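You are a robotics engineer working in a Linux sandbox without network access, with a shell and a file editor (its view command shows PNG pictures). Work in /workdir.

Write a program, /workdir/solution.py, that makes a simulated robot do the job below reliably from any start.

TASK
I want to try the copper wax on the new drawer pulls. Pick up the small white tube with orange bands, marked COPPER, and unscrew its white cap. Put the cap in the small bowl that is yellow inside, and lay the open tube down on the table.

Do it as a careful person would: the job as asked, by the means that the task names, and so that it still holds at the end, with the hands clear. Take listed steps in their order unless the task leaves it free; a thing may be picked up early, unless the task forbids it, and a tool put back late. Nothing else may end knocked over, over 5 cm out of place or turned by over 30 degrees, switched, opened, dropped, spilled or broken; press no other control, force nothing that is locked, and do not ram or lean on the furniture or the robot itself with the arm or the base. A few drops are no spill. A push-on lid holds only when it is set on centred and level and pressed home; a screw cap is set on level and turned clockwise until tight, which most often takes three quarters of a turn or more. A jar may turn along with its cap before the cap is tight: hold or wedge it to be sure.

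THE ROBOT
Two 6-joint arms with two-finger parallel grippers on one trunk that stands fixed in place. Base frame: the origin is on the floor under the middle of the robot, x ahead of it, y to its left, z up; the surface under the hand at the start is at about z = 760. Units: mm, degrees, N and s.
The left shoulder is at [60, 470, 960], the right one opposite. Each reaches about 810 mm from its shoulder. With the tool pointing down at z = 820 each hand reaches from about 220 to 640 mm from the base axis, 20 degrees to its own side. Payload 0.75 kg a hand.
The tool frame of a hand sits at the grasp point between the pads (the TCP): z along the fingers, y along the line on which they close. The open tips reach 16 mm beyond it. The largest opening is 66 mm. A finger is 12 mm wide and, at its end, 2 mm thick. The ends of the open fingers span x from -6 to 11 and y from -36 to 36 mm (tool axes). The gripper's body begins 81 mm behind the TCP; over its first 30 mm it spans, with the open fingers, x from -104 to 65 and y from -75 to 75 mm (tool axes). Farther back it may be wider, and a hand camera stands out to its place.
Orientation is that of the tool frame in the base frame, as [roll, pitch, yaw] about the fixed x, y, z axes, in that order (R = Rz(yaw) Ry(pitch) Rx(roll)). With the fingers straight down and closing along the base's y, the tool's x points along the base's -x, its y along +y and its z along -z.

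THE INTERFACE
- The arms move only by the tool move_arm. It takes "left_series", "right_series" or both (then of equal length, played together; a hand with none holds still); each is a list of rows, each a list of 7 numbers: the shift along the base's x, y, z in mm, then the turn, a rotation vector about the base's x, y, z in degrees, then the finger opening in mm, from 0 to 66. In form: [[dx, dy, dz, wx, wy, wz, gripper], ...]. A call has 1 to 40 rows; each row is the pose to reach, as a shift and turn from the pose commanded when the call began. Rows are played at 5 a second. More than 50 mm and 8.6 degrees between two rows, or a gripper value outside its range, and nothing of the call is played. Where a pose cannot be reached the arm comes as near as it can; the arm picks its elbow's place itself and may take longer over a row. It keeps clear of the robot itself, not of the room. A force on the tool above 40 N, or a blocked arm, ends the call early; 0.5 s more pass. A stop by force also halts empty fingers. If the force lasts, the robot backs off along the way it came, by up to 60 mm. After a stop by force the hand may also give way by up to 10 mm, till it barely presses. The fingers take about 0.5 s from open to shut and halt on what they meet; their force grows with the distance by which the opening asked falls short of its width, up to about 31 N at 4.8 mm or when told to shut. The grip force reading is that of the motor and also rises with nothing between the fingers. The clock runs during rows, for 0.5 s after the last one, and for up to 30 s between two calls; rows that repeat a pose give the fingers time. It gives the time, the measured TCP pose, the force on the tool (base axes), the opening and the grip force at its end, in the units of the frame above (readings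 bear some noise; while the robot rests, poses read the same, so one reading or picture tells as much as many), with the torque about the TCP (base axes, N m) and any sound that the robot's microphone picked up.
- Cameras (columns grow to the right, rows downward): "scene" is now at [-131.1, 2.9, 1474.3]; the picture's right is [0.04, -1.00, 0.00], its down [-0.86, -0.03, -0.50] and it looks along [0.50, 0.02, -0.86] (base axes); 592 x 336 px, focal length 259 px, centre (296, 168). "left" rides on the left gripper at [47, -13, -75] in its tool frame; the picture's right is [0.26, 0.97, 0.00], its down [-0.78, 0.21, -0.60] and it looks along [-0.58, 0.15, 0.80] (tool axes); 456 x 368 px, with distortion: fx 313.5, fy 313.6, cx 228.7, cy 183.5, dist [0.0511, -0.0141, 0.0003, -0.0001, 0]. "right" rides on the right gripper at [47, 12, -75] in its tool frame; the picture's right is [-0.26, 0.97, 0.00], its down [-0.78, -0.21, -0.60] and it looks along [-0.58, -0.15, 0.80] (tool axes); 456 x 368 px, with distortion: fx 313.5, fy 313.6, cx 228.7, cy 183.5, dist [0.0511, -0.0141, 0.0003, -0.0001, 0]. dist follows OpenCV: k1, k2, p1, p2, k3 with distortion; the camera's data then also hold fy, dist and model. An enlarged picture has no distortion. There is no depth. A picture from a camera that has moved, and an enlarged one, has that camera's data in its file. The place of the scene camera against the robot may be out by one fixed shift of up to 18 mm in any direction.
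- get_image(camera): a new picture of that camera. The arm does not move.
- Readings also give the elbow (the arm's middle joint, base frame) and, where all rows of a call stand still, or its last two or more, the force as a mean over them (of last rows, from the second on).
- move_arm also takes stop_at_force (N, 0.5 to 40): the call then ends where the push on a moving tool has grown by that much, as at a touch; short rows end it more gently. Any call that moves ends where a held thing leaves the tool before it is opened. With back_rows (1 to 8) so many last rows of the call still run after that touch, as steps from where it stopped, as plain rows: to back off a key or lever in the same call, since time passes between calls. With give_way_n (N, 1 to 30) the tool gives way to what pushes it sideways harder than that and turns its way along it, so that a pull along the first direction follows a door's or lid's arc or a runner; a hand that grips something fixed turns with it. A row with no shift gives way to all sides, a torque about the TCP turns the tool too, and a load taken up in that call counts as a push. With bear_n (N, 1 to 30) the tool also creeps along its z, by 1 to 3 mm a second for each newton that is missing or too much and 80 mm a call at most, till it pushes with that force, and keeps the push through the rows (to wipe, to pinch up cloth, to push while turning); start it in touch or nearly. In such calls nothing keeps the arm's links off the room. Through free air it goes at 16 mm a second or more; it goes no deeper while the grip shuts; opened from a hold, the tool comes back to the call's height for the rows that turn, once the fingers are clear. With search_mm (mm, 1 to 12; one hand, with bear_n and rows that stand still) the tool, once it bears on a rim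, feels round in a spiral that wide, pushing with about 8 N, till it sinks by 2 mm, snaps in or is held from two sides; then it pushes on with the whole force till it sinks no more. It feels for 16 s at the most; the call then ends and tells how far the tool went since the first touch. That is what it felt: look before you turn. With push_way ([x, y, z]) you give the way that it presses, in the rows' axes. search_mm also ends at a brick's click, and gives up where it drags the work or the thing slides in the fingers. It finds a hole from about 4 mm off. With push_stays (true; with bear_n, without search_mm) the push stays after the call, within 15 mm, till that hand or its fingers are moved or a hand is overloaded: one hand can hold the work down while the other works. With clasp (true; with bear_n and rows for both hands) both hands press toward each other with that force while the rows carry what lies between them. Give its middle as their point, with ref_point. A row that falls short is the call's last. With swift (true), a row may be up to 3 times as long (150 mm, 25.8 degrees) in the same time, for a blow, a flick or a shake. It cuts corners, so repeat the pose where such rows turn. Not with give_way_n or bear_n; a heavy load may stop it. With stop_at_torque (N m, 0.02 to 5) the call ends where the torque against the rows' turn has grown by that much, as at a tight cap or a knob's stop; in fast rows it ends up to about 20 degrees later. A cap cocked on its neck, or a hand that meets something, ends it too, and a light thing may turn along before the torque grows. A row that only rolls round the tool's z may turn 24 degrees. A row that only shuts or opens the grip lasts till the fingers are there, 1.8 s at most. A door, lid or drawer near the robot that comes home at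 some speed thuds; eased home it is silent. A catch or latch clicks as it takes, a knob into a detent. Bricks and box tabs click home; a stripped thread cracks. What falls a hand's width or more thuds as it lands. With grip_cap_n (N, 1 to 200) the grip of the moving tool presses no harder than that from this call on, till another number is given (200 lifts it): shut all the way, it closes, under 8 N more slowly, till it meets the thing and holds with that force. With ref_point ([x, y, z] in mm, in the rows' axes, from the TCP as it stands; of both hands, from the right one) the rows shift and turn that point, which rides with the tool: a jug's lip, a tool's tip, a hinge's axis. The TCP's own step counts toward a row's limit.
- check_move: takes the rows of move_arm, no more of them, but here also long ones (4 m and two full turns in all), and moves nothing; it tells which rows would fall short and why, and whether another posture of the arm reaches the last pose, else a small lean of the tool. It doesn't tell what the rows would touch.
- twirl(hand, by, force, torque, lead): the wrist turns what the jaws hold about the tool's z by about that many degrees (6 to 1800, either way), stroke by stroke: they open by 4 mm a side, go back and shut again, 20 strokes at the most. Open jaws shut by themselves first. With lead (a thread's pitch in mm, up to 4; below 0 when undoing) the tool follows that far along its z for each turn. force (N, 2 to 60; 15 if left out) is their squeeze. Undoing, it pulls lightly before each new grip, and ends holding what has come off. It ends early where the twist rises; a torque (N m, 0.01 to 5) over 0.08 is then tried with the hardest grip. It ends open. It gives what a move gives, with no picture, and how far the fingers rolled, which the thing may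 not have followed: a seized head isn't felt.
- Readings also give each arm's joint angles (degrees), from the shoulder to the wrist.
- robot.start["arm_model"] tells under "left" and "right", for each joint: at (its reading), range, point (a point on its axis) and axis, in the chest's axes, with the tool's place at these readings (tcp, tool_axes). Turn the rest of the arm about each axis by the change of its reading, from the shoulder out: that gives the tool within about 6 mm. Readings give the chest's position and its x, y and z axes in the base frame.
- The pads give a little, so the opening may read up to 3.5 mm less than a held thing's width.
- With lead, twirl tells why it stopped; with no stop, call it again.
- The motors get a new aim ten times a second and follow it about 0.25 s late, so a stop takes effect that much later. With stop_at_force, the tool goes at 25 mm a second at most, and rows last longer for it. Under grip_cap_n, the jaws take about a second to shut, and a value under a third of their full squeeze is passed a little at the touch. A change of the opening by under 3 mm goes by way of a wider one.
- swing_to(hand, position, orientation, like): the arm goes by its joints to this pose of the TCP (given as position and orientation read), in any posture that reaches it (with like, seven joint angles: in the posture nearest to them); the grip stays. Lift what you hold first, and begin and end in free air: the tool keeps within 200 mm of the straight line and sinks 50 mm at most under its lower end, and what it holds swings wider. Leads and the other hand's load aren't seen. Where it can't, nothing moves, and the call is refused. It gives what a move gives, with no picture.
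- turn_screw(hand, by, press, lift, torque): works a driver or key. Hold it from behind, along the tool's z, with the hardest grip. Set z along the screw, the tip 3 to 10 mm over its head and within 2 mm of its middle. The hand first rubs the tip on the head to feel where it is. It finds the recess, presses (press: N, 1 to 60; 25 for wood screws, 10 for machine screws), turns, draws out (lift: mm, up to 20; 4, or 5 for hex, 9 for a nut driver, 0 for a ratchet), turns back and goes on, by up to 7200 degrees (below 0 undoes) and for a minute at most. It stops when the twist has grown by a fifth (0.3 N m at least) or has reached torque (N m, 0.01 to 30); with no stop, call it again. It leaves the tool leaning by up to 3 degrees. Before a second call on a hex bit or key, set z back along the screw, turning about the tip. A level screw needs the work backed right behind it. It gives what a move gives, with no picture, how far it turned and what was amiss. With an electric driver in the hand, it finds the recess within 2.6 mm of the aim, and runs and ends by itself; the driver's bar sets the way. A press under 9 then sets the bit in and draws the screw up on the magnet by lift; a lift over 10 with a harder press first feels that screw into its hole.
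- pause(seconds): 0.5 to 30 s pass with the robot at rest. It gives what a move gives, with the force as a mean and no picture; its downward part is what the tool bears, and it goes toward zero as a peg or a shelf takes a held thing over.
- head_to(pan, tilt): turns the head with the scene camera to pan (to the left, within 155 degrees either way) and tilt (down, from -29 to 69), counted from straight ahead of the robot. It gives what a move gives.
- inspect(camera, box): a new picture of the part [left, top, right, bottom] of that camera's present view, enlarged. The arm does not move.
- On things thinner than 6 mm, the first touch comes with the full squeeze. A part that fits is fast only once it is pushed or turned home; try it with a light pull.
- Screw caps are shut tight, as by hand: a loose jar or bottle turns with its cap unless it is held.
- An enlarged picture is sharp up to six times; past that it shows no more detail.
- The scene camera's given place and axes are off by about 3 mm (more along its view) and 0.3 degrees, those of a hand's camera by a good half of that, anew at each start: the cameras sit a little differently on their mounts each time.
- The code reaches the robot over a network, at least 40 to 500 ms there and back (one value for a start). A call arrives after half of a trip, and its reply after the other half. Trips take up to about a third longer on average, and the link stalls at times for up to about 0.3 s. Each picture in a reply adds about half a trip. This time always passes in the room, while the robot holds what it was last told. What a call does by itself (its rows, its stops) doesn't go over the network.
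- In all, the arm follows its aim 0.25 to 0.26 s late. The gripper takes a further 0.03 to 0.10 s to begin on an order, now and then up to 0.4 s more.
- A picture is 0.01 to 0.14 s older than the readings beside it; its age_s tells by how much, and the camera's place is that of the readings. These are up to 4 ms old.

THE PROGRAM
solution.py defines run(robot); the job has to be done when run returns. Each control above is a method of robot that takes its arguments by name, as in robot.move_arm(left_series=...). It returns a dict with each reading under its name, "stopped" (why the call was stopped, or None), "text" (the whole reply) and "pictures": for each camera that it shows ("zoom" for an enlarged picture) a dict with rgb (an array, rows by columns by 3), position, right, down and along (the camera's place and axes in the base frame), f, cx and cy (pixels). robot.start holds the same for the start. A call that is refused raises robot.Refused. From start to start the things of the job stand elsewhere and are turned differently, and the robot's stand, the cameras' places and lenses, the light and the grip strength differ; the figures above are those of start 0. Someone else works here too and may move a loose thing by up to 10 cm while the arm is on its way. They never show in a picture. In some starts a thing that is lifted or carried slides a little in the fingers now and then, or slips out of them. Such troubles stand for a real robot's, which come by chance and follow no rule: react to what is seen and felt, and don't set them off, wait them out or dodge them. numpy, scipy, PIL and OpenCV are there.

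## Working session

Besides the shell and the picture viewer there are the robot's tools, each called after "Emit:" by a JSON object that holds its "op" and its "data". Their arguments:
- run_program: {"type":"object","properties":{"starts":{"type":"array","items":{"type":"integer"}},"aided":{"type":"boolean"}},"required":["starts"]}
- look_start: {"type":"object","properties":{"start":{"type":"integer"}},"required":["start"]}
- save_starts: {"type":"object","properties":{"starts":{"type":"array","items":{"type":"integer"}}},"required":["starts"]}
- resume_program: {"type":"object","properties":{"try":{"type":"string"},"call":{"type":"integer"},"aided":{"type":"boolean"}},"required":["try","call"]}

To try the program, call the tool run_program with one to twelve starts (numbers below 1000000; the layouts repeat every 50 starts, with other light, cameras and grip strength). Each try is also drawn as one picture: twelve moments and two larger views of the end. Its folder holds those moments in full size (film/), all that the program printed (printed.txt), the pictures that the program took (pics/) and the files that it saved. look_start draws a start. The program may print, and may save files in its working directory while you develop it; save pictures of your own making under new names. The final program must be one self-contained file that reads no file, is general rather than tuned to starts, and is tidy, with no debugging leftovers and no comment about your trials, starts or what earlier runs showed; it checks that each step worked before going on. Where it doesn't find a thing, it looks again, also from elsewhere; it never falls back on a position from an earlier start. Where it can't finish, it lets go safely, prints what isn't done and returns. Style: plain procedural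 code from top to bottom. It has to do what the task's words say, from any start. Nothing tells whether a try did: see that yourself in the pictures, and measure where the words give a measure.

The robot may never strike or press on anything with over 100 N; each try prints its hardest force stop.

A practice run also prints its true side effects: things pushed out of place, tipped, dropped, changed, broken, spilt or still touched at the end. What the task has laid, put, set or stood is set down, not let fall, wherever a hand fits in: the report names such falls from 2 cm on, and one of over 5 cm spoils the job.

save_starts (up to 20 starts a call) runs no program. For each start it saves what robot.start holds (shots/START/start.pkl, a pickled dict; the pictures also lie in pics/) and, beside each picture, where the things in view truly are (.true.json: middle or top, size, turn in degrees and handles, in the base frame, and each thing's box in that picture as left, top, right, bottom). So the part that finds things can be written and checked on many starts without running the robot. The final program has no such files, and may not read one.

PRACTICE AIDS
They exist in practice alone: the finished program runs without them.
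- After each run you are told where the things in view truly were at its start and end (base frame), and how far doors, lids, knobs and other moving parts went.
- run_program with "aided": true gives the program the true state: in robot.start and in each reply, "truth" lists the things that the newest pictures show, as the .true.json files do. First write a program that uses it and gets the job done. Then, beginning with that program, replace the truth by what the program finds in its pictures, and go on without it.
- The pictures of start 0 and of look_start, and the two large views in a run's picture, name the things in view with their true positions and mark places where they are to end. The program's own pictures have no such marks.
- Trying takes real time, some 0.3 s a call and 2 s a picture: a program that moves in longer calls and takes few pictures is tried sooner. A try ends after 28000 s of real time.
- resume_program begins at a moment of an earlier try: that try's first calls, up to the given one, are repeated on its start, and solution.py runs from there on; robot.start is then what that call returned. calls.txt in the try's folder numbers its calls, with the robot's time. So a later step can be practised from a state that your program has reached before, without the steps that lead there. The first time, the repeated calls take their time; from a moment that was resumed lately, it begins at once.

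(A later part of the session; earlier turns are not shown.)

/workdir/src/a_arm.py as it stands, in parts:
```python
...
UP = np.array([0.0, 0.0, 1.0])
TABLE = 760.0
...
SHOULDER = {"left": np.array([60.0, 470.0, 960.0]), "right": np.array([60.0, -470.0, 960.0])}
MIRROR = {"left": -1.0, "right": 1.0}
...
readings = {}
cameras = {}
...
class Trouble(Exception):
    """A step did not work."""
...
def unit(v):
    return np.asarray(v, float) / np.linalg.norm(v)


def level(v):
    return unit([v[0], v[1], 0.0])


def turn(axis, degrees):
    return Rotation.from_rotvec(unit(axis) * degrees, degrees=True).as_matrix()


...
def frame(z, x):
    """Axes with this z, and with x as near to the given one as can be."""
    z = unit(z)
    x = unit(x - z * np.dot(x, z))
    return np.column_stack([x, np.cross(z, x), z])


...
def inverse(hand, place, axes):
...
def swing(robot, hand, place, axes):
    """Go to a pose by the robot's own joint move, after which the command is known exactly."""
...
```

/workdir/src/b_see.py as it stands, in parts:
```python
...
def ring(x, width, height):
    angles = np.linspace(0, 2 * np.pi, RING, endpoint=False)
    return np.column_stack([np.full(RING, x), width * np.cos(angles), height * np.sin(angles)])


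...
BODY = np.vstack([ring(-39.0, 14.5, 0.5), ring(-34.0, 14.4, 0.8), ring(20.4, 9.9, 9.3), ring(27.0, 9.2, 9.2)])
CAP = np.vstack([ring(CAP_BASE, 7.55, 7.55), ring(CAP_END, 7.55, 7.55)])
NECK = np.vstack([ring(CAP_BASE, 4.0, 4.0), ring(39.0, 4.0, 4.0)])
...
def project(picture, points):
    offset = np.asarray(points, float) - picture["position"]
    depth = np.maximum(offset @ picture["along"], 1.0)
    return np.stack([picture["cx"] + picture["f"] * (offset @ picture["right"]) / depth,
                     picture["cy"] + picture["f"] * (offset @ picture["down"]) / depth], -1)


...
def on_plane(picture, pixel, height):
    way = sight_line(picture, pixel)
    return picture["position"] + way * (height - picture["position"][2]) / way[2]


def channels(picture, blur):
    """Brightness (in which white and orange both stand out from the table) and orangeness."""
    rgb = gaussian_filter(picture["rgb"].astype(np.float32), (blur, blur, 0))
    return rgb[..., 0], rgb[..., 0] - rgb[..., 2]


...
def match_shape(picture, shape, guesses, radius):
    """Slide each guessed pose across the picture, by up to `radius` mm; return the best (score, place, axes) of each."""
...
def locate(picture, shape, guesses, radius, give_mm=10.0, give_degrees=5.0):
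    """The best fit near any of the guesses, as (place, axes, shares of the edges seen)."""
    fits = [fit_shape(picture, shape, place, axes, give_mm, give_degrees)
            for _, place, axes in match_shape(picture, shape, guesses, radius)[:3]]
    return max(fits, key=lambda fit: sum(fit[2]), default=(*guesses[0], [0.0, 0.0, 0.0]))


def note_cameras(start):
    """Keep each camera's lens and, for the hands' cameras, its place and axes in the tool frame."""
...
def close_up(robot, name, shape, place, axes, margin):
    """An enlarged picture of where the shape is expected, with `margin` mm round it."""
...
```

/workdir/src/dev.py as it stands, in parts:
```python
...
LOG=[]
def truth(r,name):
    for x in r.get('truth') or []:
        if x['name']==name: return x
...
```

```bash
cd /workdir && cat src/b_see.py src/dev.py view.py out.sh mont.py
```

```text
# ---------------------------------------------------------------- shapes

RING = 36


def ring(x, width, height):
    angles = np.linspace(0, 2 * np.pi, RING, endpoint=False)
    return np.column_stack([np.full(RING, x), width * np.cos(angles), height * np.sin(angles)])


# A shape is a list of convex parts, each made of rings round its own x axis.
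# The tube's x runs from the flat crimp to the cap; its rings are the edges of the two orange bands.
CAP_BASE, CAP_END = 31.3, 44.5
BODY = np.vstack([ring(-39.0, 14.5, 0.5), ring(-34.0, 14.4, 0.8), ring(20.4, 9.9, 9.3), ring(27.0, 9.2, 9.2)])
CAP = np.vstack([ring(CAP_BASE, 7.55, 7.55), ring(CAP_END, 7.55, 7.55)])
NECK = np.vstack([ring(CAP_BASE, 4.0, 4.0), ring(39.0, 4.0, 4.0)])
SHUT_TUBE = {"parts": [BODY, CAP], "banded": True}
OPEN_TUBE = {"parts": [BODY, NECK], "banded": True}
OUTLINE, END_PART, BAND = 0, 1, 2


# ---------------------------------------------------------------- seeing

def project(picture, points):
    offset = np.asarray(points, float) - picture["position"]
    depth = np.maximum(offset @ picture["along"], 1.0)
    return np.stack([picture["cx"] + picture["f"] * (offset @ picture["right"]) / depth,
                     picture["cy"] + picture["f"] * (offset @ picture["down"]) / depth], -1)


def sight_line(picture, pixel):
    return (picture["along"] + picture["right"] * (pixel[0] - picture["cx"]) / picture["f"]
            + picture["down"] * (pixel[1] - picture["cy"]) / picture["f"])


def on_plane(picture, pixel, height):
    way = sight_line(picture, pixel)
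    return picture["position"] + way * (height - picture["position"][2]) / way[2]


def channels(picture, blur):
    """Brightness (in which white and orange both stand out from the table) and orangeness."""
    rgb = gaussian_filter(picture["rgb"].astype(np.float32), (blur, blur, 0))
    return rgb[..., 0], rgb[..., 0] - rgb[..., 2]


def visible_edges(picture, shape, place, axes, spacing):
    """Points on the edges that the shape would show: in its own frame, with the way to the dark side and their kind."""
    pixels = [project(picture, part @ axes.T + place) for part in shape["parts"]]
    hulls = [cv2.convexHull(p.astype(np.float32), returnPoints=False)[:, 0] for p in pixels]
    edges = []
    for k, (part, p, hull) in enumerate(zip(shape["parts"], pixels, hulls)):
        for a, b in zip(hull, np.roll(hull, -1)):
            joint_ring = len(hulls) > 1 and a // RING == b // RING == (3, 0)[k]
            crimp = shape["banded"] and k == 0 and max(a, b) < RING
            if not joint_ring:
                edges.append((part[a], part[b], p[a], p[b], p[a] - p.mean(0), BAND if crimp else k))
    if shape["banded"]:
        eye = axes.T @ (picture["position"] - place)
        forwards = project(picture, place + axes[:, 0]) - project(picture, place)
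        for index, sign in ((1, 1), (2, -1)):
            for i in range(RING):
                a, b = index * RING + i, index * RING + (i + 1) % RING
                if unit(np.cross(BODY[b] - BODY[a], BODY[2 * RING + i] - BODY[RING + i])) @ unit(eye - BODY[a]) > 0.2:
                    edges.append((BODY[a], BODY[b], pixels[0][a], pixels[0][b], sign * forwards, BAND))
    points, normals, kinds, along = [], [], [], 0.0
    for start, end, u, v, outwards, kind in edges:
        length = np.linalg.norm(v - u) + 1e-9
        normal = np.array([v[1] - u[1], u[0] - v[0]]) / length
        others = [p[hull].astype(np.float32) for k, (p, hull) in enumerate(zip(pixels, hulls)) if k not in (kind, kind - BAND)]
        for share in np.arange(along, length, spacing) / length:
            pixel = tuple(map(float, u + (v - u) * share))
            if all(cv2.pointPolygonTest(other, pixel, True) < -3 for other in others):
                points.append(start + (end - start) * share)
                normals.append(normal * np.sign(normal @ outwards))
                kinds.append(kind)
        along = (along - length) % spacing
    return np.array(points), np.array(normals), np.array(kinds)


def match_shape(picture, shape, guesses, radius):
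    """Slide each guessed pose across the picture, by up to `radius` mm; return the best (score, place, axes) of each."""
    size = np.ptp(project(picture, np.vstack(shape["parts"]) @ guesses[0][1].T + guesses[0][0]), axis=0).max()
    scale = min(1.0, 70.0 / size)
    slopes = []
    for channel in channels(picture, 1.0 / scale):
        small = cv2.resize(channel, None, fx=scale, fy=scale, interpolation=cv2.INTER_AREA)
        down, right = np.gradient(small)
        strength = np.hypot(right, down) + 8.0
        slopes += [-right / strength, -down / strength]
    pad = 60
    slopes = cv2.copyMakeBorder(np.dstack(slopes).astype(np.float32), pad, pad, pad, pad, cv2.BORDER_CONSTANT)
    found = []
    for place, axes in guesses:
        points, normals, kinds = visible_edges(picture, shape, place, axes, 2.0 / scale)
        pixels = np.floor(project(picture, points @ axes.T + place) * scale).astype(int)
        corner = pixels.min(0)
        pixels -= corner
        if pixels.max() > 2 * pad:
            continue
        template = np.zeros((pixels[:, 1].max() + 1, pixels[:, 0].max() + 1, 4), np.float32)
        for (u, v), normal, kind in zip(pixels, normals, kinds):
            template[v, u, 2 * (kind == BAND):][:2] += normal / len(kinds)
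        scores = cv2.matchTemplate(slopes, template, cv2.TM_CCORR)
        mm = (place - picture["position"]) @ picture["along"] / picture["f"] / scale
        rows, columns = np.indices(scores.shape)
        right, down = (columns - pad - corner[0]) * mm, (rows - pad - corner[1]) * mm
        scores[np.hypot(right, down) > radius] = -1
        best = np.unravel_index(scores.argmax(), scores.shape)
        found.append((float(scores[best]), place + right[best] * picture["right"] + down[best] * picture["down"], axes))
    return sorted(found, key=lambda item: -item[0])


def find_edges(maps, pixels, normals, kinds, span):
    """The strongest bright-to-dark step across each expected edge: how far off it lies, and whether there is one."""
    steps = np.arange(-span - 1, span + 1.01, 0.5)
    probes = pixels[:, None] + normals[:, None] * steps[None, :, None] - 0.5
    bright, orange = (map_coordinates(m, [probes[..., 1], probes[..., 0]], order=1, cval=np.nan) for m in maps)
    profile = np.where((kinds == BAND)[:, None], orange, bright)
    fall = np.nan_to_num(profile[:, :-2] - profile[:, 2:])
    peak = np.clip(fall.argmax(1), 1, fall.shape[1] - 2)
    before, at, after = (fall[np.arange(len(peak)), peak + k] for k in (-1, 0, 1))
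    between = np.clip((before - after) / (2 * (before - 2 * at + after) - 1e-9), -1, 1)
    return steps[peak + 1] + 0.5 * between, at > 10


def fit_shape(picture, shape, place, axes, give_mm, give_degrees):
    """Refine a pose on the picture's edges. Returns place, axes and, for each kind of edge, the share that was seen."""
    maps = channels(picture, 0.8)
    size = np.ptp(project(picture, np.vstack(shape["parts"]) @ axes.T + place), axis=0).max()
    near = max(1.2, size / 150)
    change = np.zeros(6)

    def changed(x):
        return place + x[:3], Rotation.from_rotvec(x[3:], degrees=True).as_matrix() @ axes

    def pixels_at(x, points):
        return project(picture, points @ changed(x)[1].T + changed(x)[0])

    for span in np.ceil(near * np.array([6, 5, 4, 3, 2, 2])):
        points, normals, kinds = visible_edges(picture, shape, *changed(change), max(2.0, size / 70))
        pixels = pixels_at(change, points)
        off, seen = find_edges(maps, pixels, normals, kinds, span)
        targets = pixels + normals * off[:, None]

        def misfit(x):
            miss = ((pixels_at(x, points) - targets) * normals).sum(1)[seen] / (span / 4)
            return np.concatenate([np.sign(miss) * np.sqrt(np.log1p(miss ** 2)), x[:3] / give_mm, x[3:] / give_degrees])

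        change = least_squares(misfit, change, max_nfev=12).x
    good = seen & (np.abs(((pixels_at(change, points) - targets) * normals).sum(1)) < near)
    return (*changed(change), [good[kinds == k].mean() if np.any(kinds == k) else 0.0 for k in range(3)])


def locate(picture, shape, guesses, radius, give_mm=10.0, give_degrees=5.0):
    """The best fit near any of the guesses, as (place, axes, shares of the edges seen)."""
    fits = [fit_shape(picture, shape, place, axes, give_mm, give_degrees)
            for _, place, axes in match_shape(picture, shape, guesses, radius)[:3]]
    return max(fits, key=lambda fit: sum(fit[2]), default=(*guesses[0], [0.0, 0.0, 0.0]))


def note_cameras(start):
    """Keep each camera's lens and, for the hands' cameras, its place and axes in the tool frame."""
    for name, picture in start["pictures"].items():
        cameras[name] = dict(picture)
        if name in SHOULDER:
            place, axes = pose(name)
            cameras[name].update({key: axes.T @ picture[key] for key in ("right", "down", "along")})
            cameras[name]["position"] = axes.T @ (picture["position"] - place)


def camera_now(name):
    camera = dict(cameras[name])
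    if name in SHOULDER:
        place, axes = pose(name)
        camera.update({key: axes @ camera[key] for key in ("right", "down", "along")})
        camera["position"] = place + axes @ camera["position"]
    return camera


def close_up(robot, name, shape, place, axes, margin):
    """An enlarged picture of where the shape is expected, with `margin` mm round it."""
    camera = camera_now(name)
    pixels = project(camera, np.vstack(shape["parts"]) @ axes.T + place)
    size = np.array(camera["rgb"].shape[1::-1])
    room = margin * camera["f"] / np.linalg.norm(place - camera["position"])
    half = size / 2 * np.clip(((np.ptp(pixels, axis=0) + 2 * room) / size).max(), 1 / 6, 1)
    middle = np.clip((pixels.min(0) + pixels.max(0)) / 2, half, size - half)
    box = [int(round(v)) for v in (*(middle - half), *(middle + half))]
    return robot.inspect(camera=name, box=box)["pictures"]["zoom"]


# ================= development hooks
import pickle, time
np.set_printoptions(precision=1, suppress=True, linewidth=170)
LOG=[]
def truth(r,name):
    for x in r.get('truth') or []:
        if x['name']==name: return x
_locate=locate
def locate(picture,shape,guesses,radius,*a,**k):
    t=time.time(); out=_locate(picture,shape,guesses,radius,*a,**k)
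    name=[n for n,v in globals().items() if v is shape][0]
    LOG.append(dict(pic=picture,shape=name,guesses=guesses,radius=radius,a=a,k=k,out=out,t=readings.get('t'),read={k:v for k,v in readings.items() if k not in('pictures','text')}))
    print('  see',len(LOG)-1,name,out[0],'ax',np.round(out[1][:,0]*100),'d',out[0]-guesses[0][0],'q',np.round(np.array(out[2])*100),'%.1fs'%(time.time()-t))
    return out
def snap(robot,cam,box=None):
    p=robot.inspect(camera=cam,box=box)['pictures']['zoom'] if box else robot.get_image(camera=cam)['pictures'][cam]
    LOG.append(dict(pic=p,shape=None,t=readings.get('t'))); return p
_move=move
def move(robot,hand,place,axes,*a,**k):
    n=CALLS[0]
    try: _move(robot,hand,place,axes,*a,**k)
    finally:
        p,R=pose(hand); print('t%.0f'%readings['t'],hand,np.round(place),'err',p-place,turn_between(axes,R),'F',readings[hand+'_wrist_force'],'open',readings[hand+'_opening'],readings[hand+'_grip_force'],'calls',CALLS[0]-n)
CALLS=[0]
_play=play
def play(robot,hand,path,**k):
    CALLS[0]+=1; s=_play(robot,hand,path,**k)
    ex=[l for l in readings['text'].split('\n') if not l.startswith(('t:','left_','right_','chest','head')) and 'joints allow' not in l]
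    if ex or s: print('   !!',s,ex)
    return s
_run=run
def run(robot):
    try: _run(robot)
    finally: pickle.dump(LOG,open('log.pkl','wb'))
import sys,pickle
exec(open('src/a_arm.py').read()); exec(open('src/b_see.py').read())
from mont import mont
def draw(e,out=None):
    im=e['pic']['rgb'].copy()
    if e['shape']:
        p,R,q=(out or e['out'])[:3]; pts,n,k=visible_edges(e['pic'],globals()[e['shape']],p,R,5)
        if len(pts):
            for u,kk in zip(project(e['pic'],pts@R.T+p),k): cv2.circle(im,(int(u[0]),int(u[1])),1,[(0,255,0),(255,0,255),(0,0,255)][kk],-1)
        return im,f"{e['shape']} t{e['t']} {np.round(q,2)}"
    return im,f"t{e['t']}"
if __name__=='__main__':
    import glob
    L=pickle.load(open(glob.glob(f'runs/{sys.argv[1]}*')[0]+'/log.pkl','rb'))
    idx=eval(sys.argv[2]) if len(sys.argv)>2 else range(len(L))
    mont([(lambda a,b:(a,f'{i} '+b))(*draw(L[i])) for i in idx],int(sys.argv[3]) if len(sys.argv)>3 else 4,'pics/m.png')
#!/bin/bash
# out.sh RUN PATTERN
for d in runs/$1*; do echo "== $d"; grep -E "$2" $d/printed.txt | cut -c1-${3:-170}; done
import pickle,sys,cv2,numpy as np
def mont(ims,cols,fn,w=456,h=372):
    out=[]
    for im,t in ims:
        s=min(w/im.shape[1],h/im.shape[0]); im=cv2.resize(im,None,fx=s,fy=s,interpolation=cv2.INTER_AREA) if abs(s-1)>.02 else im
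        c=np.zeros((h,w,3),np.uint8); im=im[:h,:w]; c[:im.shape[0],:im.shape[1]]=im
        cv2.putText(c,t,(4,h-6),0,.45,(0,255,0),1); out.append(c)
    while len(out)%cols: out.append(out[0]*0)
    cv2.imwrite(fn,np.vstack([np.hstack(out[i:i+cols]) for i in range(0,len(out),cols)])[...,::-1])
if __name__=='__main__':
    L=pickle.load(open(sys.argv[1]+'/log.pkl','rb'))
    idx=eval(sys.argv[2]) if len(sys.argv)>2 else range(len(L))
    mont([(L[i]['pic']['rgb'],f"{i} {L[i]['cam']} {L[i]['tag']}") for i in idx],int(sys.argv[3]) if len(sys.argv)>3 else 4,'pics/m.png')
```

```bash
cd /workdir && cat exp.py && ls runs
```

```text
def tube_axes(way,tilt=7.,roll=0.):
    x=level(way)*np.cos(np.radians(tilt))+UP*np.sin(np.radians(tilt)); y=unit(np.cross(UP,x))
    return turn(x,roll)@np.column_stack([x,y,np.cross(x,y)])
def run(robot):
    readings.update(robot.start); note_cameras(robot.start)
    p=np.array(truth(robot.start,'copper wax tube')['centre']); A=tube_axes([-1,1,0])
    F1={-73:8,-23:200}[p[1]]
    dn=frame(-UP,np.array([-1.,0,0]))
    for h in SHOULDER: swing(robot,h,np.array([300,-MIRROR[h]*320,1000.]),dn)
    opening['right']=44
    for h in (90,40,15,0):
        a=level(A[:,0]); R=frame(-UP+a*np.tan(np.radians(12)),a)
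        tcp=p+A[:,0]*12-R[:,2]*9.5
        move(robot,'right',tcp+UP*h,R,within=4 if h>20 else 1.5)
        pic=close_up(robot,'right',SHUT_TUBE,p,A,20)
        p,A,q=locate(pic,SHUT_TUBE,[(p,turn(UP,d)@A) for d in (0,-6,6)],30)
    print('grip',set_fingers(robot,'right',0,F1),readings['right_grip_force'])
    def inhand(p,A,shape=SHUT_TUBE):
        p,A,q=locate(close_up(robot,'right',SHUT_TUBE,p,A,20),shape,[(p,A)],15); P,R=pose('right')
        print('   in hand',R.T@(p-P),R.T@A[:,0]*100,R.T@A[:,1]*100); return R.T@(p-P),R.T@A
    def world(h): P,R=pose('right'); return P+R@h[0],R@h[1]
    held=inhand(p,A)
    shift(robot,'right',UP*60); held=inhand(*world(held))
    W=np.array([410,-50,865.]); ax=level(SHOULDER['left']-W)*np.cos(np.radians(55))+UP*np.sin(np.radians(55))
    T=np.column_stack([ax,unit(np.cross(UP,ax)),np.cross(ax,unit(np.cross(UP,ax)))])
    hx=held[1][:,0]; hy=unit([0,-1,0]+hx*hx[1]); 
    move(robot,'right',W,T@np.column_stack([hx,hy,np.cross(hx,hy)]).T,within=20)
    held=inhand(*world(held)); p,A=world(held); print(joints('right'))
    opening['left']=36
    for s,off in ((35,25),(16,0),(0,0)):
        R=frame(-A[:,0],-UP)
        tcp=p+A[:,0]*(CAP_END-11+TIP+s)+R[:,0]*off
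        move(robot,'left',tcp,R,within=4 if s>20 else 1.5); print(joints('left'))
        pic=close_up(robot,'left',SHUT_TUBE,p,A,22 if off else 10); c=p+A[:,0]*35
        k=(0,-5,5,-10,10) if off else (0,)
        G=[turn(A[:,1],d)@turn(A[:,2],e) for d in k for e in k]
        p,A,q=locate(pic,SHUT_TUBE,[(c+g@(p-c),g@A) for g in G],30,10,5 if off else .5)
        P,R=pose('left'); print('   cap in left',R.T@(p+A[:,0]*37.9-P),R.T@A[:,0]*100)
    def rep(tag):
        r=robot.get_image(camera='right'); LOG.append(dict(pic=r['pictures']['right'],shape=None,t=tag)); c=truth(r,'tube cap'); t=truth(r,'copper wax tube')
        print(tag,'L',pose('left')[0],joints('left')[5].round(),'R',pose('right')[0],readings['left_opening'],readings['right_opening'],c and (c['centre'],c['yaw'],c['tilt']),t and (t['centre'],t['yaw'],t['tilt']))
    def roll(to): command(robot,'left',np.r_[commanded['left'][:5],to],swing=12)
    rep('start'); P,R=pose('left'); goal=inverse('left',P,R)
    for k in range(4):
        roll(-150); set_fingers(robot,'left',0); rep('grip'); roll(-50); rep('loose'); set_fingers(robot,'right',0,6); roll(160); rep('rolled')
        P1,R1=pose('left'); P2=pose('right')[0]; q=commanded['left']
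        shift(robot,'left',-R[:,2]*10,step=3); rep('pulled')
        gap=(pose('right')[0]-P2-pose('left')[0]+P1)@R[:,2]; print('gap',gap)
        if gap>5:
            shift(robot,'left',-R[:,2]*35,step=5); break
        command(robot,'left',q); set_fingers(robot,'left',28); roll(goal[5]); move(robot,'left',P,R,within=1.5)
    for f in (6,8,10,12,14,17,20,24):
        set_fingers(robot,'right',0,f); readings.update(robot.pause(seconds=6)); snap(robot,'right',[110,0,330,178]); LOG[-1]['t']='%dN %.1f'%(f,readings['right_grip_force'])
002_start1
005_start0
006_start36
007_start38
007_start7
008_start7
009_start36
010_start36
011_start36
012_start36
013_start30
013_start38
013_start7
014_start38
014_start7
015_start36
016_start36
017_start14
017_start36
```

```bash
cd /workdir && python3 view.py 017_start36 "range(-8,0)" && cp pics/m.png pics/m36.png && python3 view.py 017_start14 "range(-8,0)" && cp pics/m.png pics/m14.png
```

```text
(no output)
```

View /workdir/pics/m36.png

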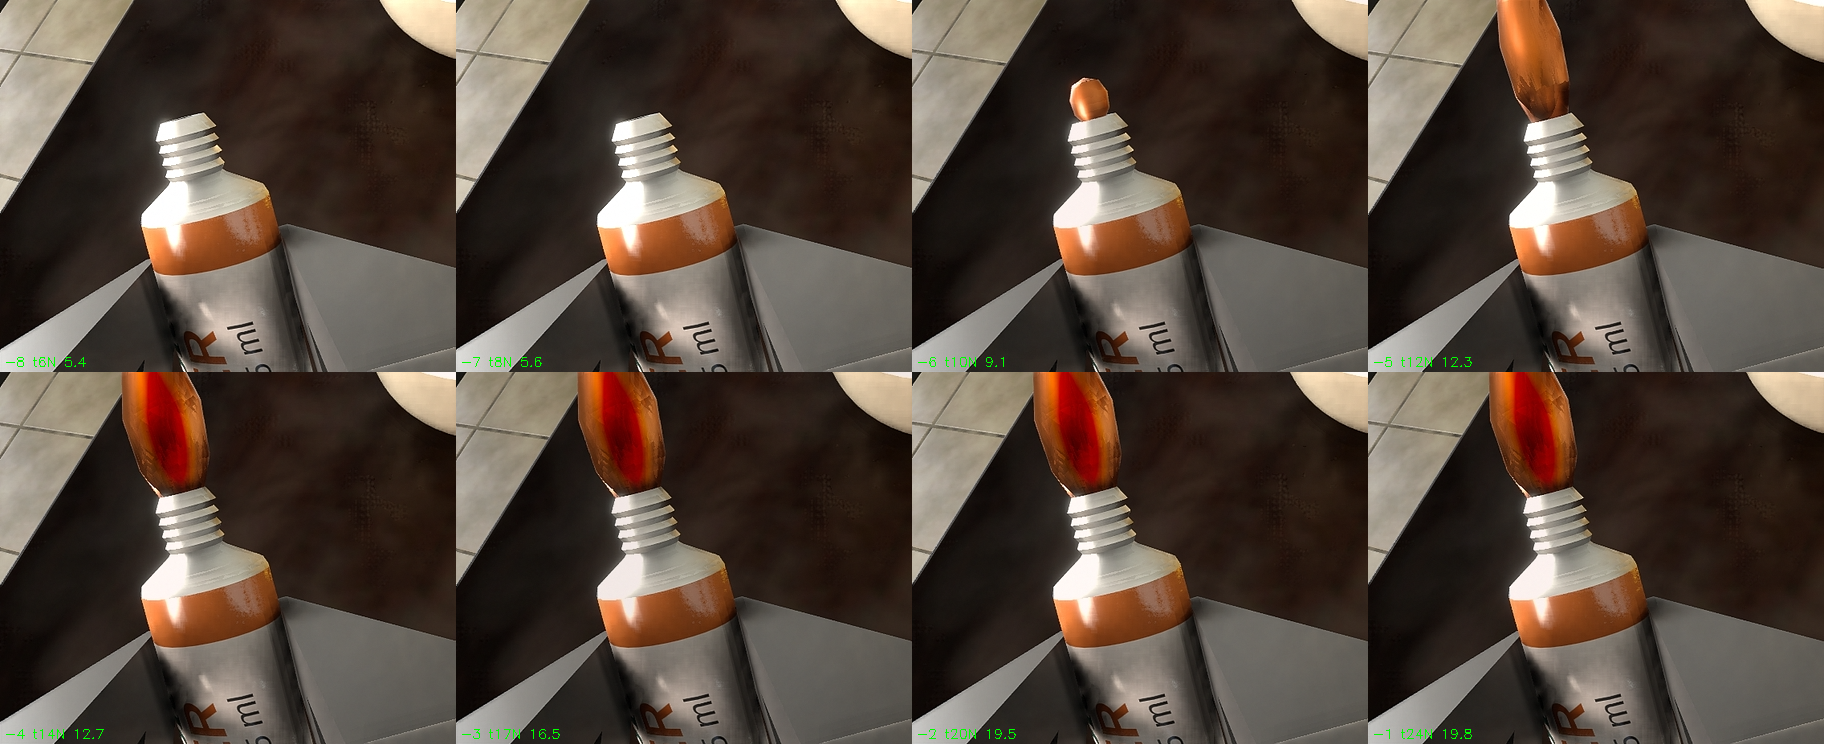

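View /workdir/pics/m14.png

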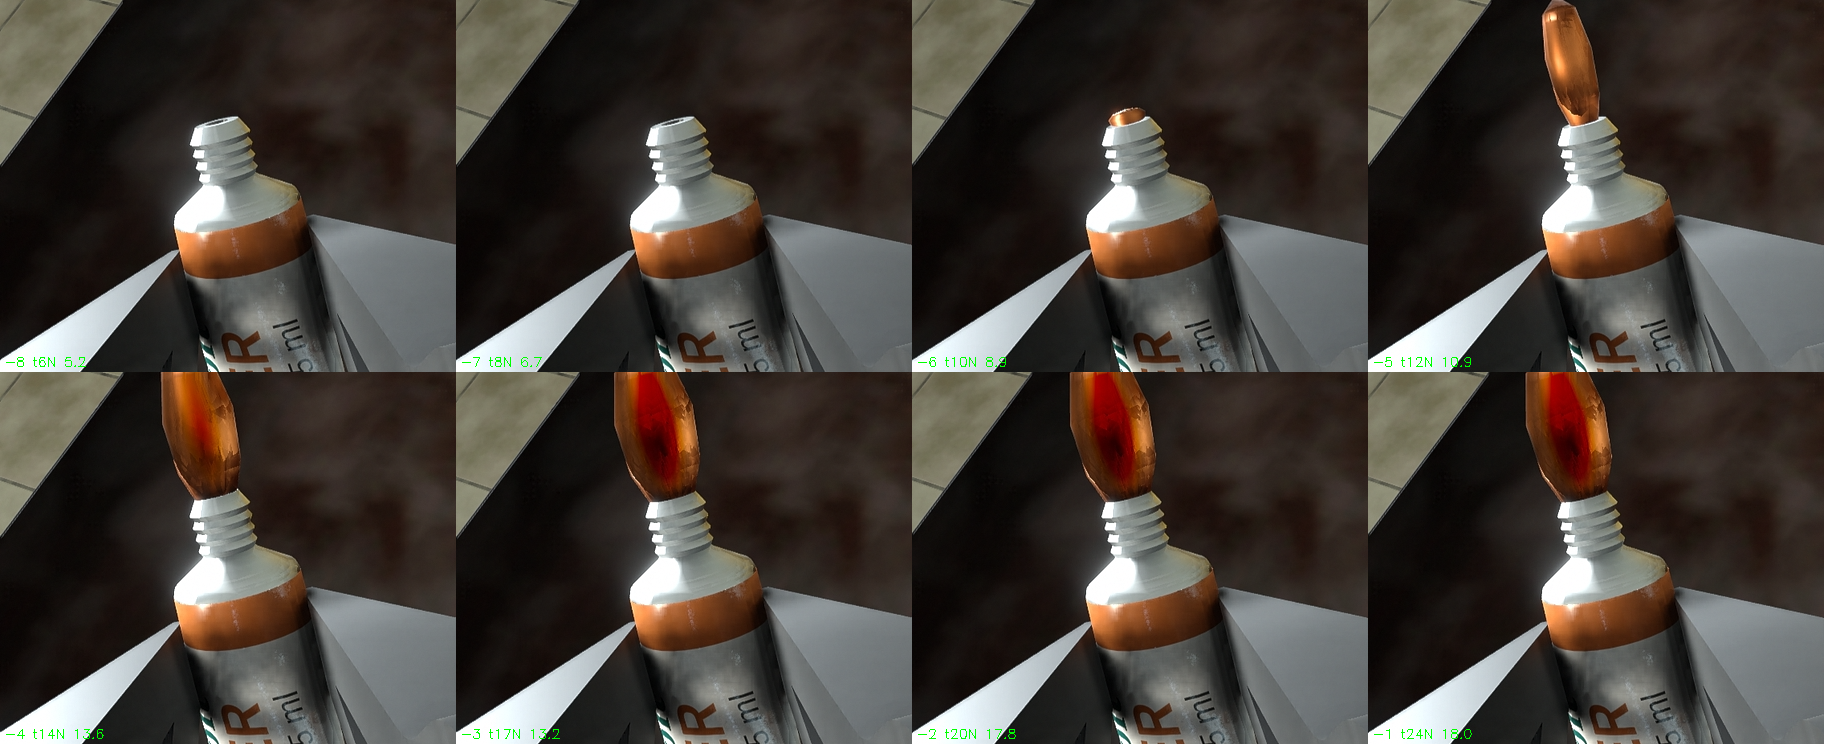

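```bash
cd /workdir && python3 - <<'E'
import json,glob,numpy as np
rows=[]
for s in range(40):
    f=glob.glob(f'shots/{s}/pics/*scene.true.json')
    if not f: continue
    T=json.load(open(f[0])); T=T if isinstance(T,list) else T.get('things',T)
    d={t['name']:t for t in T}
    if s==0: print([ (t['name'],t.get('centre') or t.get('top'),t.get('size')) for t in T])
    tb=d['copper wax tube']['centre']; b=[t for t in T if 'bowl' in t['name']][0]; bc=b.get('centre') or b.get('top')
    rows.append((s,tb[:2],bc[:2],round(np.hypot(tb[0]-bc[0],tb[1]-bc[1])),round(np.hypot(60-bc[0],470-bc[1]))))
print(sorted(rows,key=lambda r:r[3])[:10]); print(sorted(rows,key=lambda r:-r[4])[:5])
print([(r[0],r[1]) for r in rows])
E
python3 - <<'E'
import cv2,glob,numpy as np
ims=[cv2.imread(glob.glob(f'/workdir/shots/{s}/pics/*scene.png')[0]) for s in (3,7,14,22)]
cv2.imwrite('/workdir/pics/m.png',cv2.resize(np.vstack([np.hstack(ims[:2]),np.hstack(ims[2:])]),None,fx=1.4,fy=1.4,interpolation=cv2.INTER_CUBIC))
E
```

```text
[('copper wax tube', [462.0, 27.0, 767.0], [28.0, 19.0, 78.0]), ('small bowl', [466.0, 227.0, 783.0], [120.0, 117.0, 46.0]), ('tube cap', [435.0, 53.0, 772.0], [15.0, 15.0, 14.0]), ('cup pull', [669.0, 268.0, 771.0], [96.0, 40.0, 23.0]), ('wrapped cup pull', [680.0, 143.0, 772.0], [96.0, 40.0, 23.0]), ('pull sleeve', [677.0, 132.0, 770.0], None), ('cup pull', [736.0, 359.0, 771.0], [96.0, 40.0, 23.0]), ('empty sleeve', [610.0, -228.0, 761.0], None), ('pull sleeve', [670.0, -43.0, 770.0], None), ('wrapped cup pull', [672.0, -54.0, 772.0], [96.0, 40.0, 23.0]), ('machine screw', [802.0, 295.0, 764.0], [28.0, 8.0, 8.0]), ('machine screw', [808.0, 292.0, 764.0], [28.0, 8.0, 8.0])]
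[(5, [462.0, -23.0], [461.0, 113.0], 136, 537), (29, [462.0, -73.0], [480.0, 65.0], 139, 583), (35, [462.0, -23.0], [432.0, 113.0], 139, 516), (3, [412.0, -23.0], [372.0, 120.0], 148, 469), (26, [412.0, -23.0], [453.0, 121.0], 150, 526), (13, [462.0, 27.0], [522.0, 168.0], 153, 552), (6, [462.0, -73.0], [428.0, 81.0], 158, 535), (17, [412.0, -23.0], [329.0, 112.0], 158, 448), (19, [462.0, 27.0], [519.0, 174.0], 158, 546), (25, [462.0, 27.0], [420.0, 180.0], 159, 462)]
[(29, [462.0, -73.0], [480.0, 65.0], 139, 583), (15, [512.0, -73.0], [550.0, 158.0], 234, 581), (16, [462.0, -73.0], [524.0, 136.0], 218, 572), (13, [462.0, 27.0], [522.0, 168.0], 153, 552), (19, [462.0, 27.0], [519.0, 174.0], 158, 546)]
[(0, [462.0, 27.0]), (1, [512.0, -73.0]), (2, [462.0, -23.0]), (3, [412.0, -23.0]), (4, [512.0, 27.0]), (5, [462.0, -23.0]), (6, [462.0, -73.0]), (7, [462.0, -23.0]), (8, [462.0, -23.0]), (9, [462.0, -23.0]), (10, [462.0, -23.0]), (11, [462.0, 27.0]), (12, [412.0, 27.0]), (13, [462.0, 27.0]), (14, [412.0, -23.0]), (15, [512.0, -73.0]), (16, [462.0, -73.0]), (17, [412.0, -23.0]), (18, [462.0, -23.0]), (19, [462.0, 27.0]), (20, [462.0, -23.0]), (21, [512.0, -23.0]), (22, [462.0, -23.0]), (23, [462.0, -73.0]), (24, [462.0, -23.0]), (25, [462.0, 27.0]), (26, [412.0, -23.0]), (27, [412.0, -73.0]), (28, [512.0, -73.0]), (29, [462.0, -73.0]), (30, [462.0, 27.0]), (31, [512.0, -73.0]), (32, [512.0, 27.0]), (33, [462.0, -23.0]), (34, [512.0, -23.0]), (35, [462.0, -23.0]), (36, [412.0, -73.0]), (37, [462.0, -23.0]), (38, [462.0, 27.0]), (39, [462.0, -23.0])]
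```

View /workdir/pics/m.png

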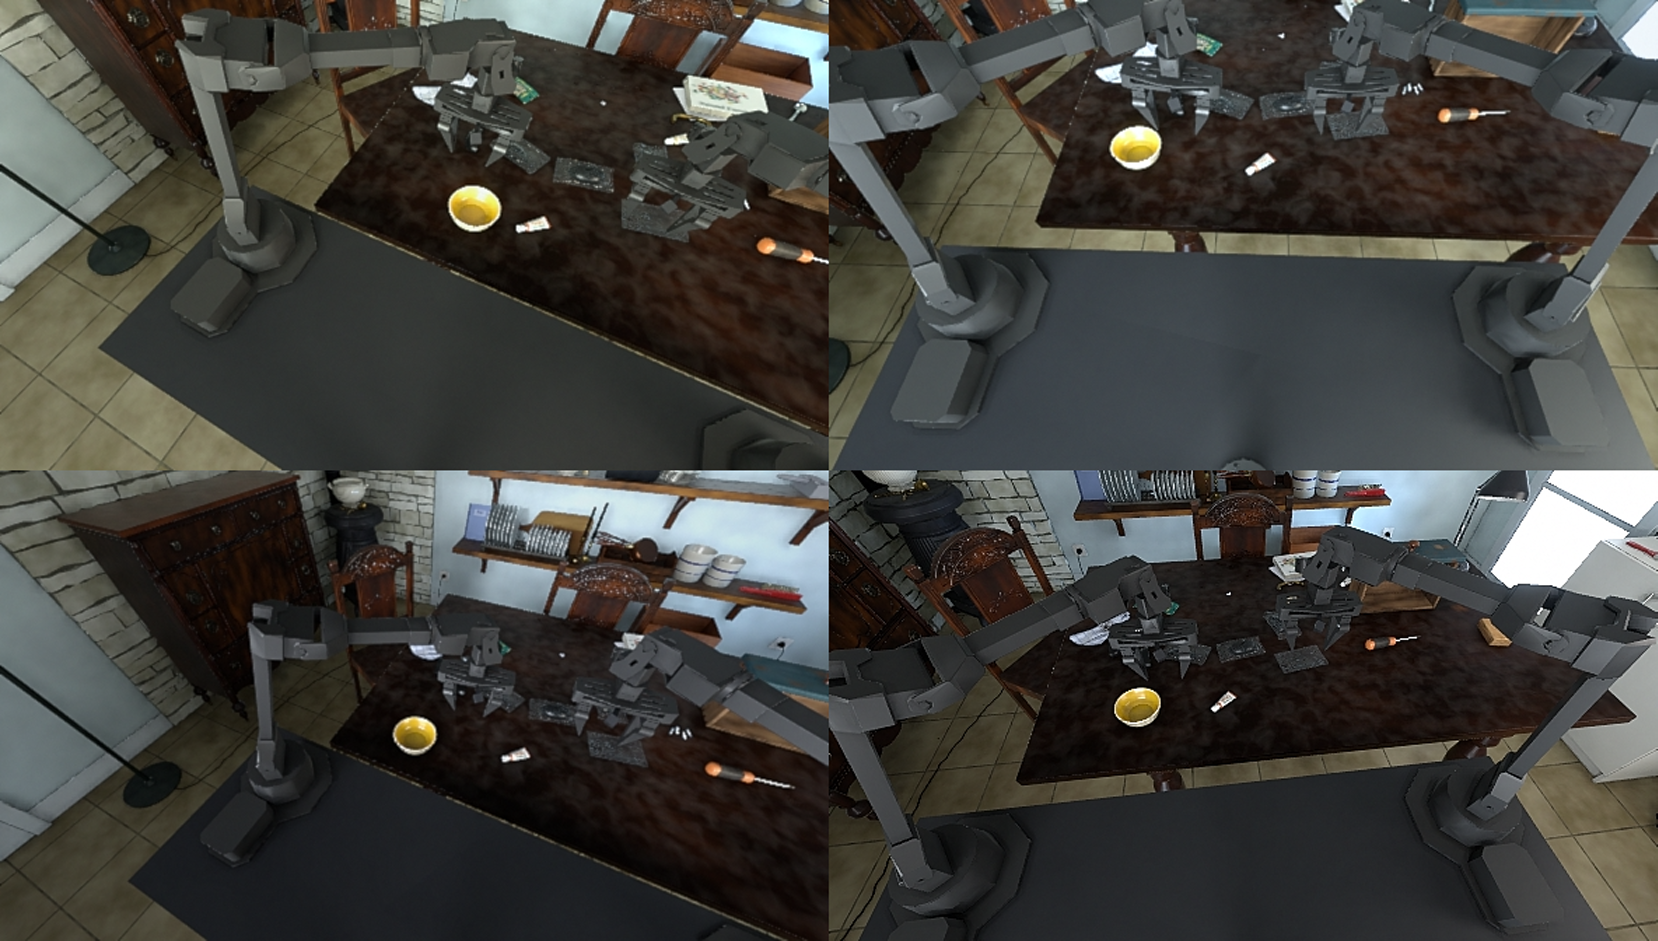

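```bash
cd /workdir && python3 - <<'E'
import re
s=open('src/b_see.py').read()
s=s.replace('''SHUT_TUBE = {"parts": [BODY, CAP], "banded": True}
OPEN_TUBE = {"parts": [BODY, NECK], "banded": True}
OUTLINE, END_PART, BAND = 0, 1, 2
''','''BOWL_RADIUS, BOWL_HEIGHT, BOWL_FLOOR = 58.5, 46.0, 5.0
RED, BLUE = 0, 2
OUTLINE, END_PART, BAND = 0, 1, 2

# "height" is that of the shape's origin over the table, "grip" where along x it is gripped, "width" how wide it is there;
# "colour" is the channel in which it stands out.
SHUT_TUBE = {"name": "tube", "parts": [BODY, CAP], "banded": True, "colour": RED, "height": 7.0, "grip": 12.0, "width": 20.0}
OPEN_TUBE = dict(SHUT_TUBE, parts=[BODY, NECK])
LOOSE_CAP = {"name": "cap", "parts": [CAP - CAP.mean(0)], "banded": False, "colour": BLUE, "height": 7.0, "grip": 0.0, "width": 14.0}
BOWL = {"name": "bowl", "parts": [np.vstack([ring(0.0, BOWL_RADIUS, BOWL_RADIUS), ring(-BOWL_HEIGHT, 30.0, 30.0)])],
        "banded": False, "colour": RED, "height": BOWL_HEIGHT}
''')
s=s.replace('''def channels(picture, blur):
    """Brightness (in which white and orange both stand out from the table) and orangeness."""
    rgb = gaussian_filter(picture["rgb"].astype(np.float32), (blur, blur, 0))
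    return rgb[..., 0], rgb[..., 0] - rgb[..., 2]''','''def channels(picture, shape, blur):
    """Brightness in the shape's colour, and orangeness."""
    rgb = gaussian_filter(picture["rgb"].astype(np.float32), (blur, blur, 0))
    return rgb[..., shape["colour"]], rgb[..., RED] - rgb[..., BLUE]''')
s=s.replace('channels(picture, 1.0 / scale)','channels(picture, shape, 1.0 / scale)').replace('channels(picture, 0.8)','channels(picture, shape, 0.8)')
open('src/b_see.py','w').write(s)
E
cat > src/c_find.py <<'E'


# ---------------------------------------------------------------- finding things

NEAR, FAR, LEFT, RIGHT = 200.0, 700.0, 460.0, -340.0
MM_A_PIXEL = 1.25
UPRIGHT = np.array([[0.0, 0.0, -1.0], [0.0, 1.0, 0.0], [1.0, 0.0, 0.0]])
HEADINGS = [turn(UP, degrees)[:, 0] for degrees in range(0, 360, 10)]


def lying(heading, tilt=7.0):
    """The axes of a thing that lies on the table; the tube's cap end rests a little higher than its crimp."""
    side = unit(np.cross(UP, heading))
    return turn(side, -tilt) @ np.column_stack([level(heading), side, UP])


def top_view(picture):
    """The picture redrawn as if its camera looked straight down, so that the table has one scale all over."""
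    rows, columns = (np.indices((int((FAR - NEAR) / MM_A_PIXEL), int((LEFT - RIGHT) / MM_A_PIXEL))) + 0.5) * MM_A_PIXEL
    source = project(picture, np.dstack([FAR - rows, LEFT - columns, np.full_like(rows, TABLE)])) - 0.5
    eye = picture["position"]
    return {"rgb": cv2.remap(picture["rgb"], source.astype(np.float32), None, cv2.INTER_LINEAR),
            "position": eye, "along": -UP, "right": np.array([0.0, -1.0, 0.0]), "down": np.array([-1.0, 0.0, 0.0]),
            "f": (eye[2] - TABLE) / MM_A_PIXEL, "cx": (LEFT - eye[1]) / MM_A_PIXEL, "cy": (FAR - eye[0]) / MM_A_PIXEL}


def table_view(robot, camera):
    corners = np.array([[x, y, TABLE] for x in (NEAR + 60, FAR) for y in (LEFT - 40, RIGHT + 40)])
    return top_view(close_up(robot, camera, {"parts": [corners]}, np.zeros(3), np.eye(3), 0))


def blobs(view, mask, height, smallest, largest):
    """Where the patches of the mask with an area in that range (square mm) lie, the largest first."""
    _, _, stats, middles = cv2.connectedComponentsWithStats(mask.astype(np.uint8))
    areas = stats[:, cv2.CC_STAT_AREA] * MM_A_PIXEL ** 2
    return [on_plane(view, middles[k] + 0.5, TABLE + height) for k in np.argsort(-areas) if k and smallest < areas[k] < largest]


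def yellow(picture):
    hue, saturation, value = cv2.split(cv2.cvtColor(cv2.GaussianBlur(picture["rgb"], (3, 3), 0), cv2.COLOR_RGB2HSV))
    return (hue > 17) & (hue < 38) & (saturation > 130) & (value > 70)


def candidates(view, shape):
    """Likely places of the shape in a top view, each as a list of guessed poses."""
    if shape is BOWL:
        return [[(place + UP * 15, UPRIGHT)] for place in blobs(view, yellow(view), 30.0, 1500, 16000)[:2]]
    if shape is LOOSE_CAP:
        white = view["rgb"][..., BLUE] > 0.5 * np.percentile(view["rgb"][..., BLUE], 99.8)
        return [[(place, axes) for axes in [UPRIGHT] + [lying(way, 0) for way in HEADINGS[:18:2]]]
                for place in blobs(view, white, shape["height"], 80, 520)[:8]]
    middle = np.array([450.0, 0.0, TABLE + shape["height"]])
    found = []
    for _, place, axes in match_shape(view, shape, [(middle, lying(way)) for way in HEADINGS], 1000):
        near = [guesses for guesses in found if np.linalg.norm(guesses[0][0] - place) < 30]
        if near:
            near[0].append((place, axes))
        else:
            found.append([(place, axes)])
    return [guesses[:4] + [(guesses[0][0], turn(UP, 180) @ guesses[0][1])] for guesses in found[:4]]


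def is_seen(shape, shares, least):
    return shares[OUTLINE] > least and (not shape["banded"] or shares[BAND] > least)


def find(robot, shape):
    """Search the table from the head, then through the cameras of the hands."""
    for camera, viewpoint in [("scene", 0), ("scene", 15), ("left", (380, 260)), ("right", (380, -200)), ("left", (380, 60))]:
        if camera == "scene":
            robot.head_to(pan=viewpoint, tilt=52)
            cameras["scene"] = robot.get_image(camera="scene")["pictures"]["scene"]
        elif held["right"] and camera == "right":
            continue
        else:
            travel(robot, camera, np.array([*viewpoint, 940.0]), tilted(SHOULDER[camera] - [450, 0, 0], 0, 0))
        view = table_view(robot, camera)
        found = None
        for guesses in candidates(view, shape):
            picture = close_up(robot, camera, shape, *guesses[0], 20)
            place, axes, shares = locate(picture, shape, guesses, 20)
            if is_seen(shape, shares, 0.65):
                found = on_plane(picture, project(picture, place), TABLE + shape["height"]), axes, view
                break
        if camera in SHOULDER:
            park(robot, camera)
        if found:
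            return found
    raise Trouble("the %s was not found" % shape["name"])
E
cat > exp.py <<'E'
held={'left':None,'right':None}
def run(robot):
    readings.update(robot.start); note_cameras(robot.start)
    for h in SHOULDER: swing(robot,h,np.array([300,-MIRROR[h]*400,1000.]),frame(-UP,np.array([-1.,0,0])))
    for sh,n in ((BOWL,'small bowl'),(SHUT_TUBE,'copper wax tube')):
        p,A,v=find(robot,sh); LOG.append(dict(pic=v,shape=None,t=0))
        print('FOUND',n,p-truth(robot.start,n)['centre'],np.degrees(np.arctan2(A[1,0],A[0,0])))
E
cat src/a_arm.py src/b_see.py src/c_find.py exp.py src/dev.py > solution.py
python3 - <<'E'
import os; os.chdir('/workdir')
exec(open('src/a_arm.py').read()); exec(open('src/b_see.py').read()); exec(open('src/c_find.py').read())
import pickle,time
from mont import mont
ims=[]
for s in range(40):
    st=pickle.load(open(f'shots/{s}/start.pkl','rb')); v=top_view(st['pictures']['scene'])
    t=time.time(); c=candidates(v,SHUT_TUBE); b=candidates(v,BOWL)
    if s<12: print(s,np.round(c[0][0][0]),np.round(c[0][0][1][:,0],2),len(c),[np.round(x[0][0]) for x in b],round(time.time()-t,1))
print(inverse('left',np.array([300,400,1000.]),frame(-UP,np.array([-1.,0,0]))), np.linalg.det(UPRIGHT), lying([1,0,0]))
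E
```

```text
0 [474.  14. 767.] [-0.64  0.76  0.12] 4 [array([474., 215., 805.])] 3.7
1 [505. -83. 767.] [-0.64  0.76  0.12] 4 [array([405.,  66., 805.])] 3.9
2 [453. -18. 767.] [-0.76  0.64  0.12] 4 [array([328., 128., 805.])] 4.7
3 [405. -14. 767.] [-0.64  0.76  0.12] 4 [array([366., 130., 805.])] 4.3
4 [520.  22. 767.] [-0.64  0.76  0.12] 4 [array([405., 215., 805.])] 4.7
5 [460. -37. 767.] [-0.64  0.76  0.12] 4 [array([467., 101., 805.])] 4.6
6 [460. -76. 767.] [-0.76  0.64  0.12] 4 [array([436.,  78., 805.])] 4.5
7 [475. -25. 767.] [-0.64  0.76  0.12] 4 [array([489., 290., 805.])] 4.6
8 [465. -36. 767.] [-0.64  0.76  0.12] 4 [array([425., 232., 805.])] 4.4
9 [467. -21. 767.] [-0.64  0.76  0.12] 4 [array([402., 226., 805.])] 4.6
10 [465. -21. 767.] [-0.64  0.76  0.12] 4 [array([447., 262., 805.])] 4.7
11 [468.  18. 767.] [-0.64  0.76  0.12] 4 [array([422., 203., 805.])] 4.4
[ 16.26020471 -19.44709102 121.53286014  -0.          77.91423089
  16.26020471] 1.0 [[ 0.99254615  0.         -0.12186934]
 [ 0.          1.          0.        ]
 [ 0.12186934  0.          0.99254615]]
```

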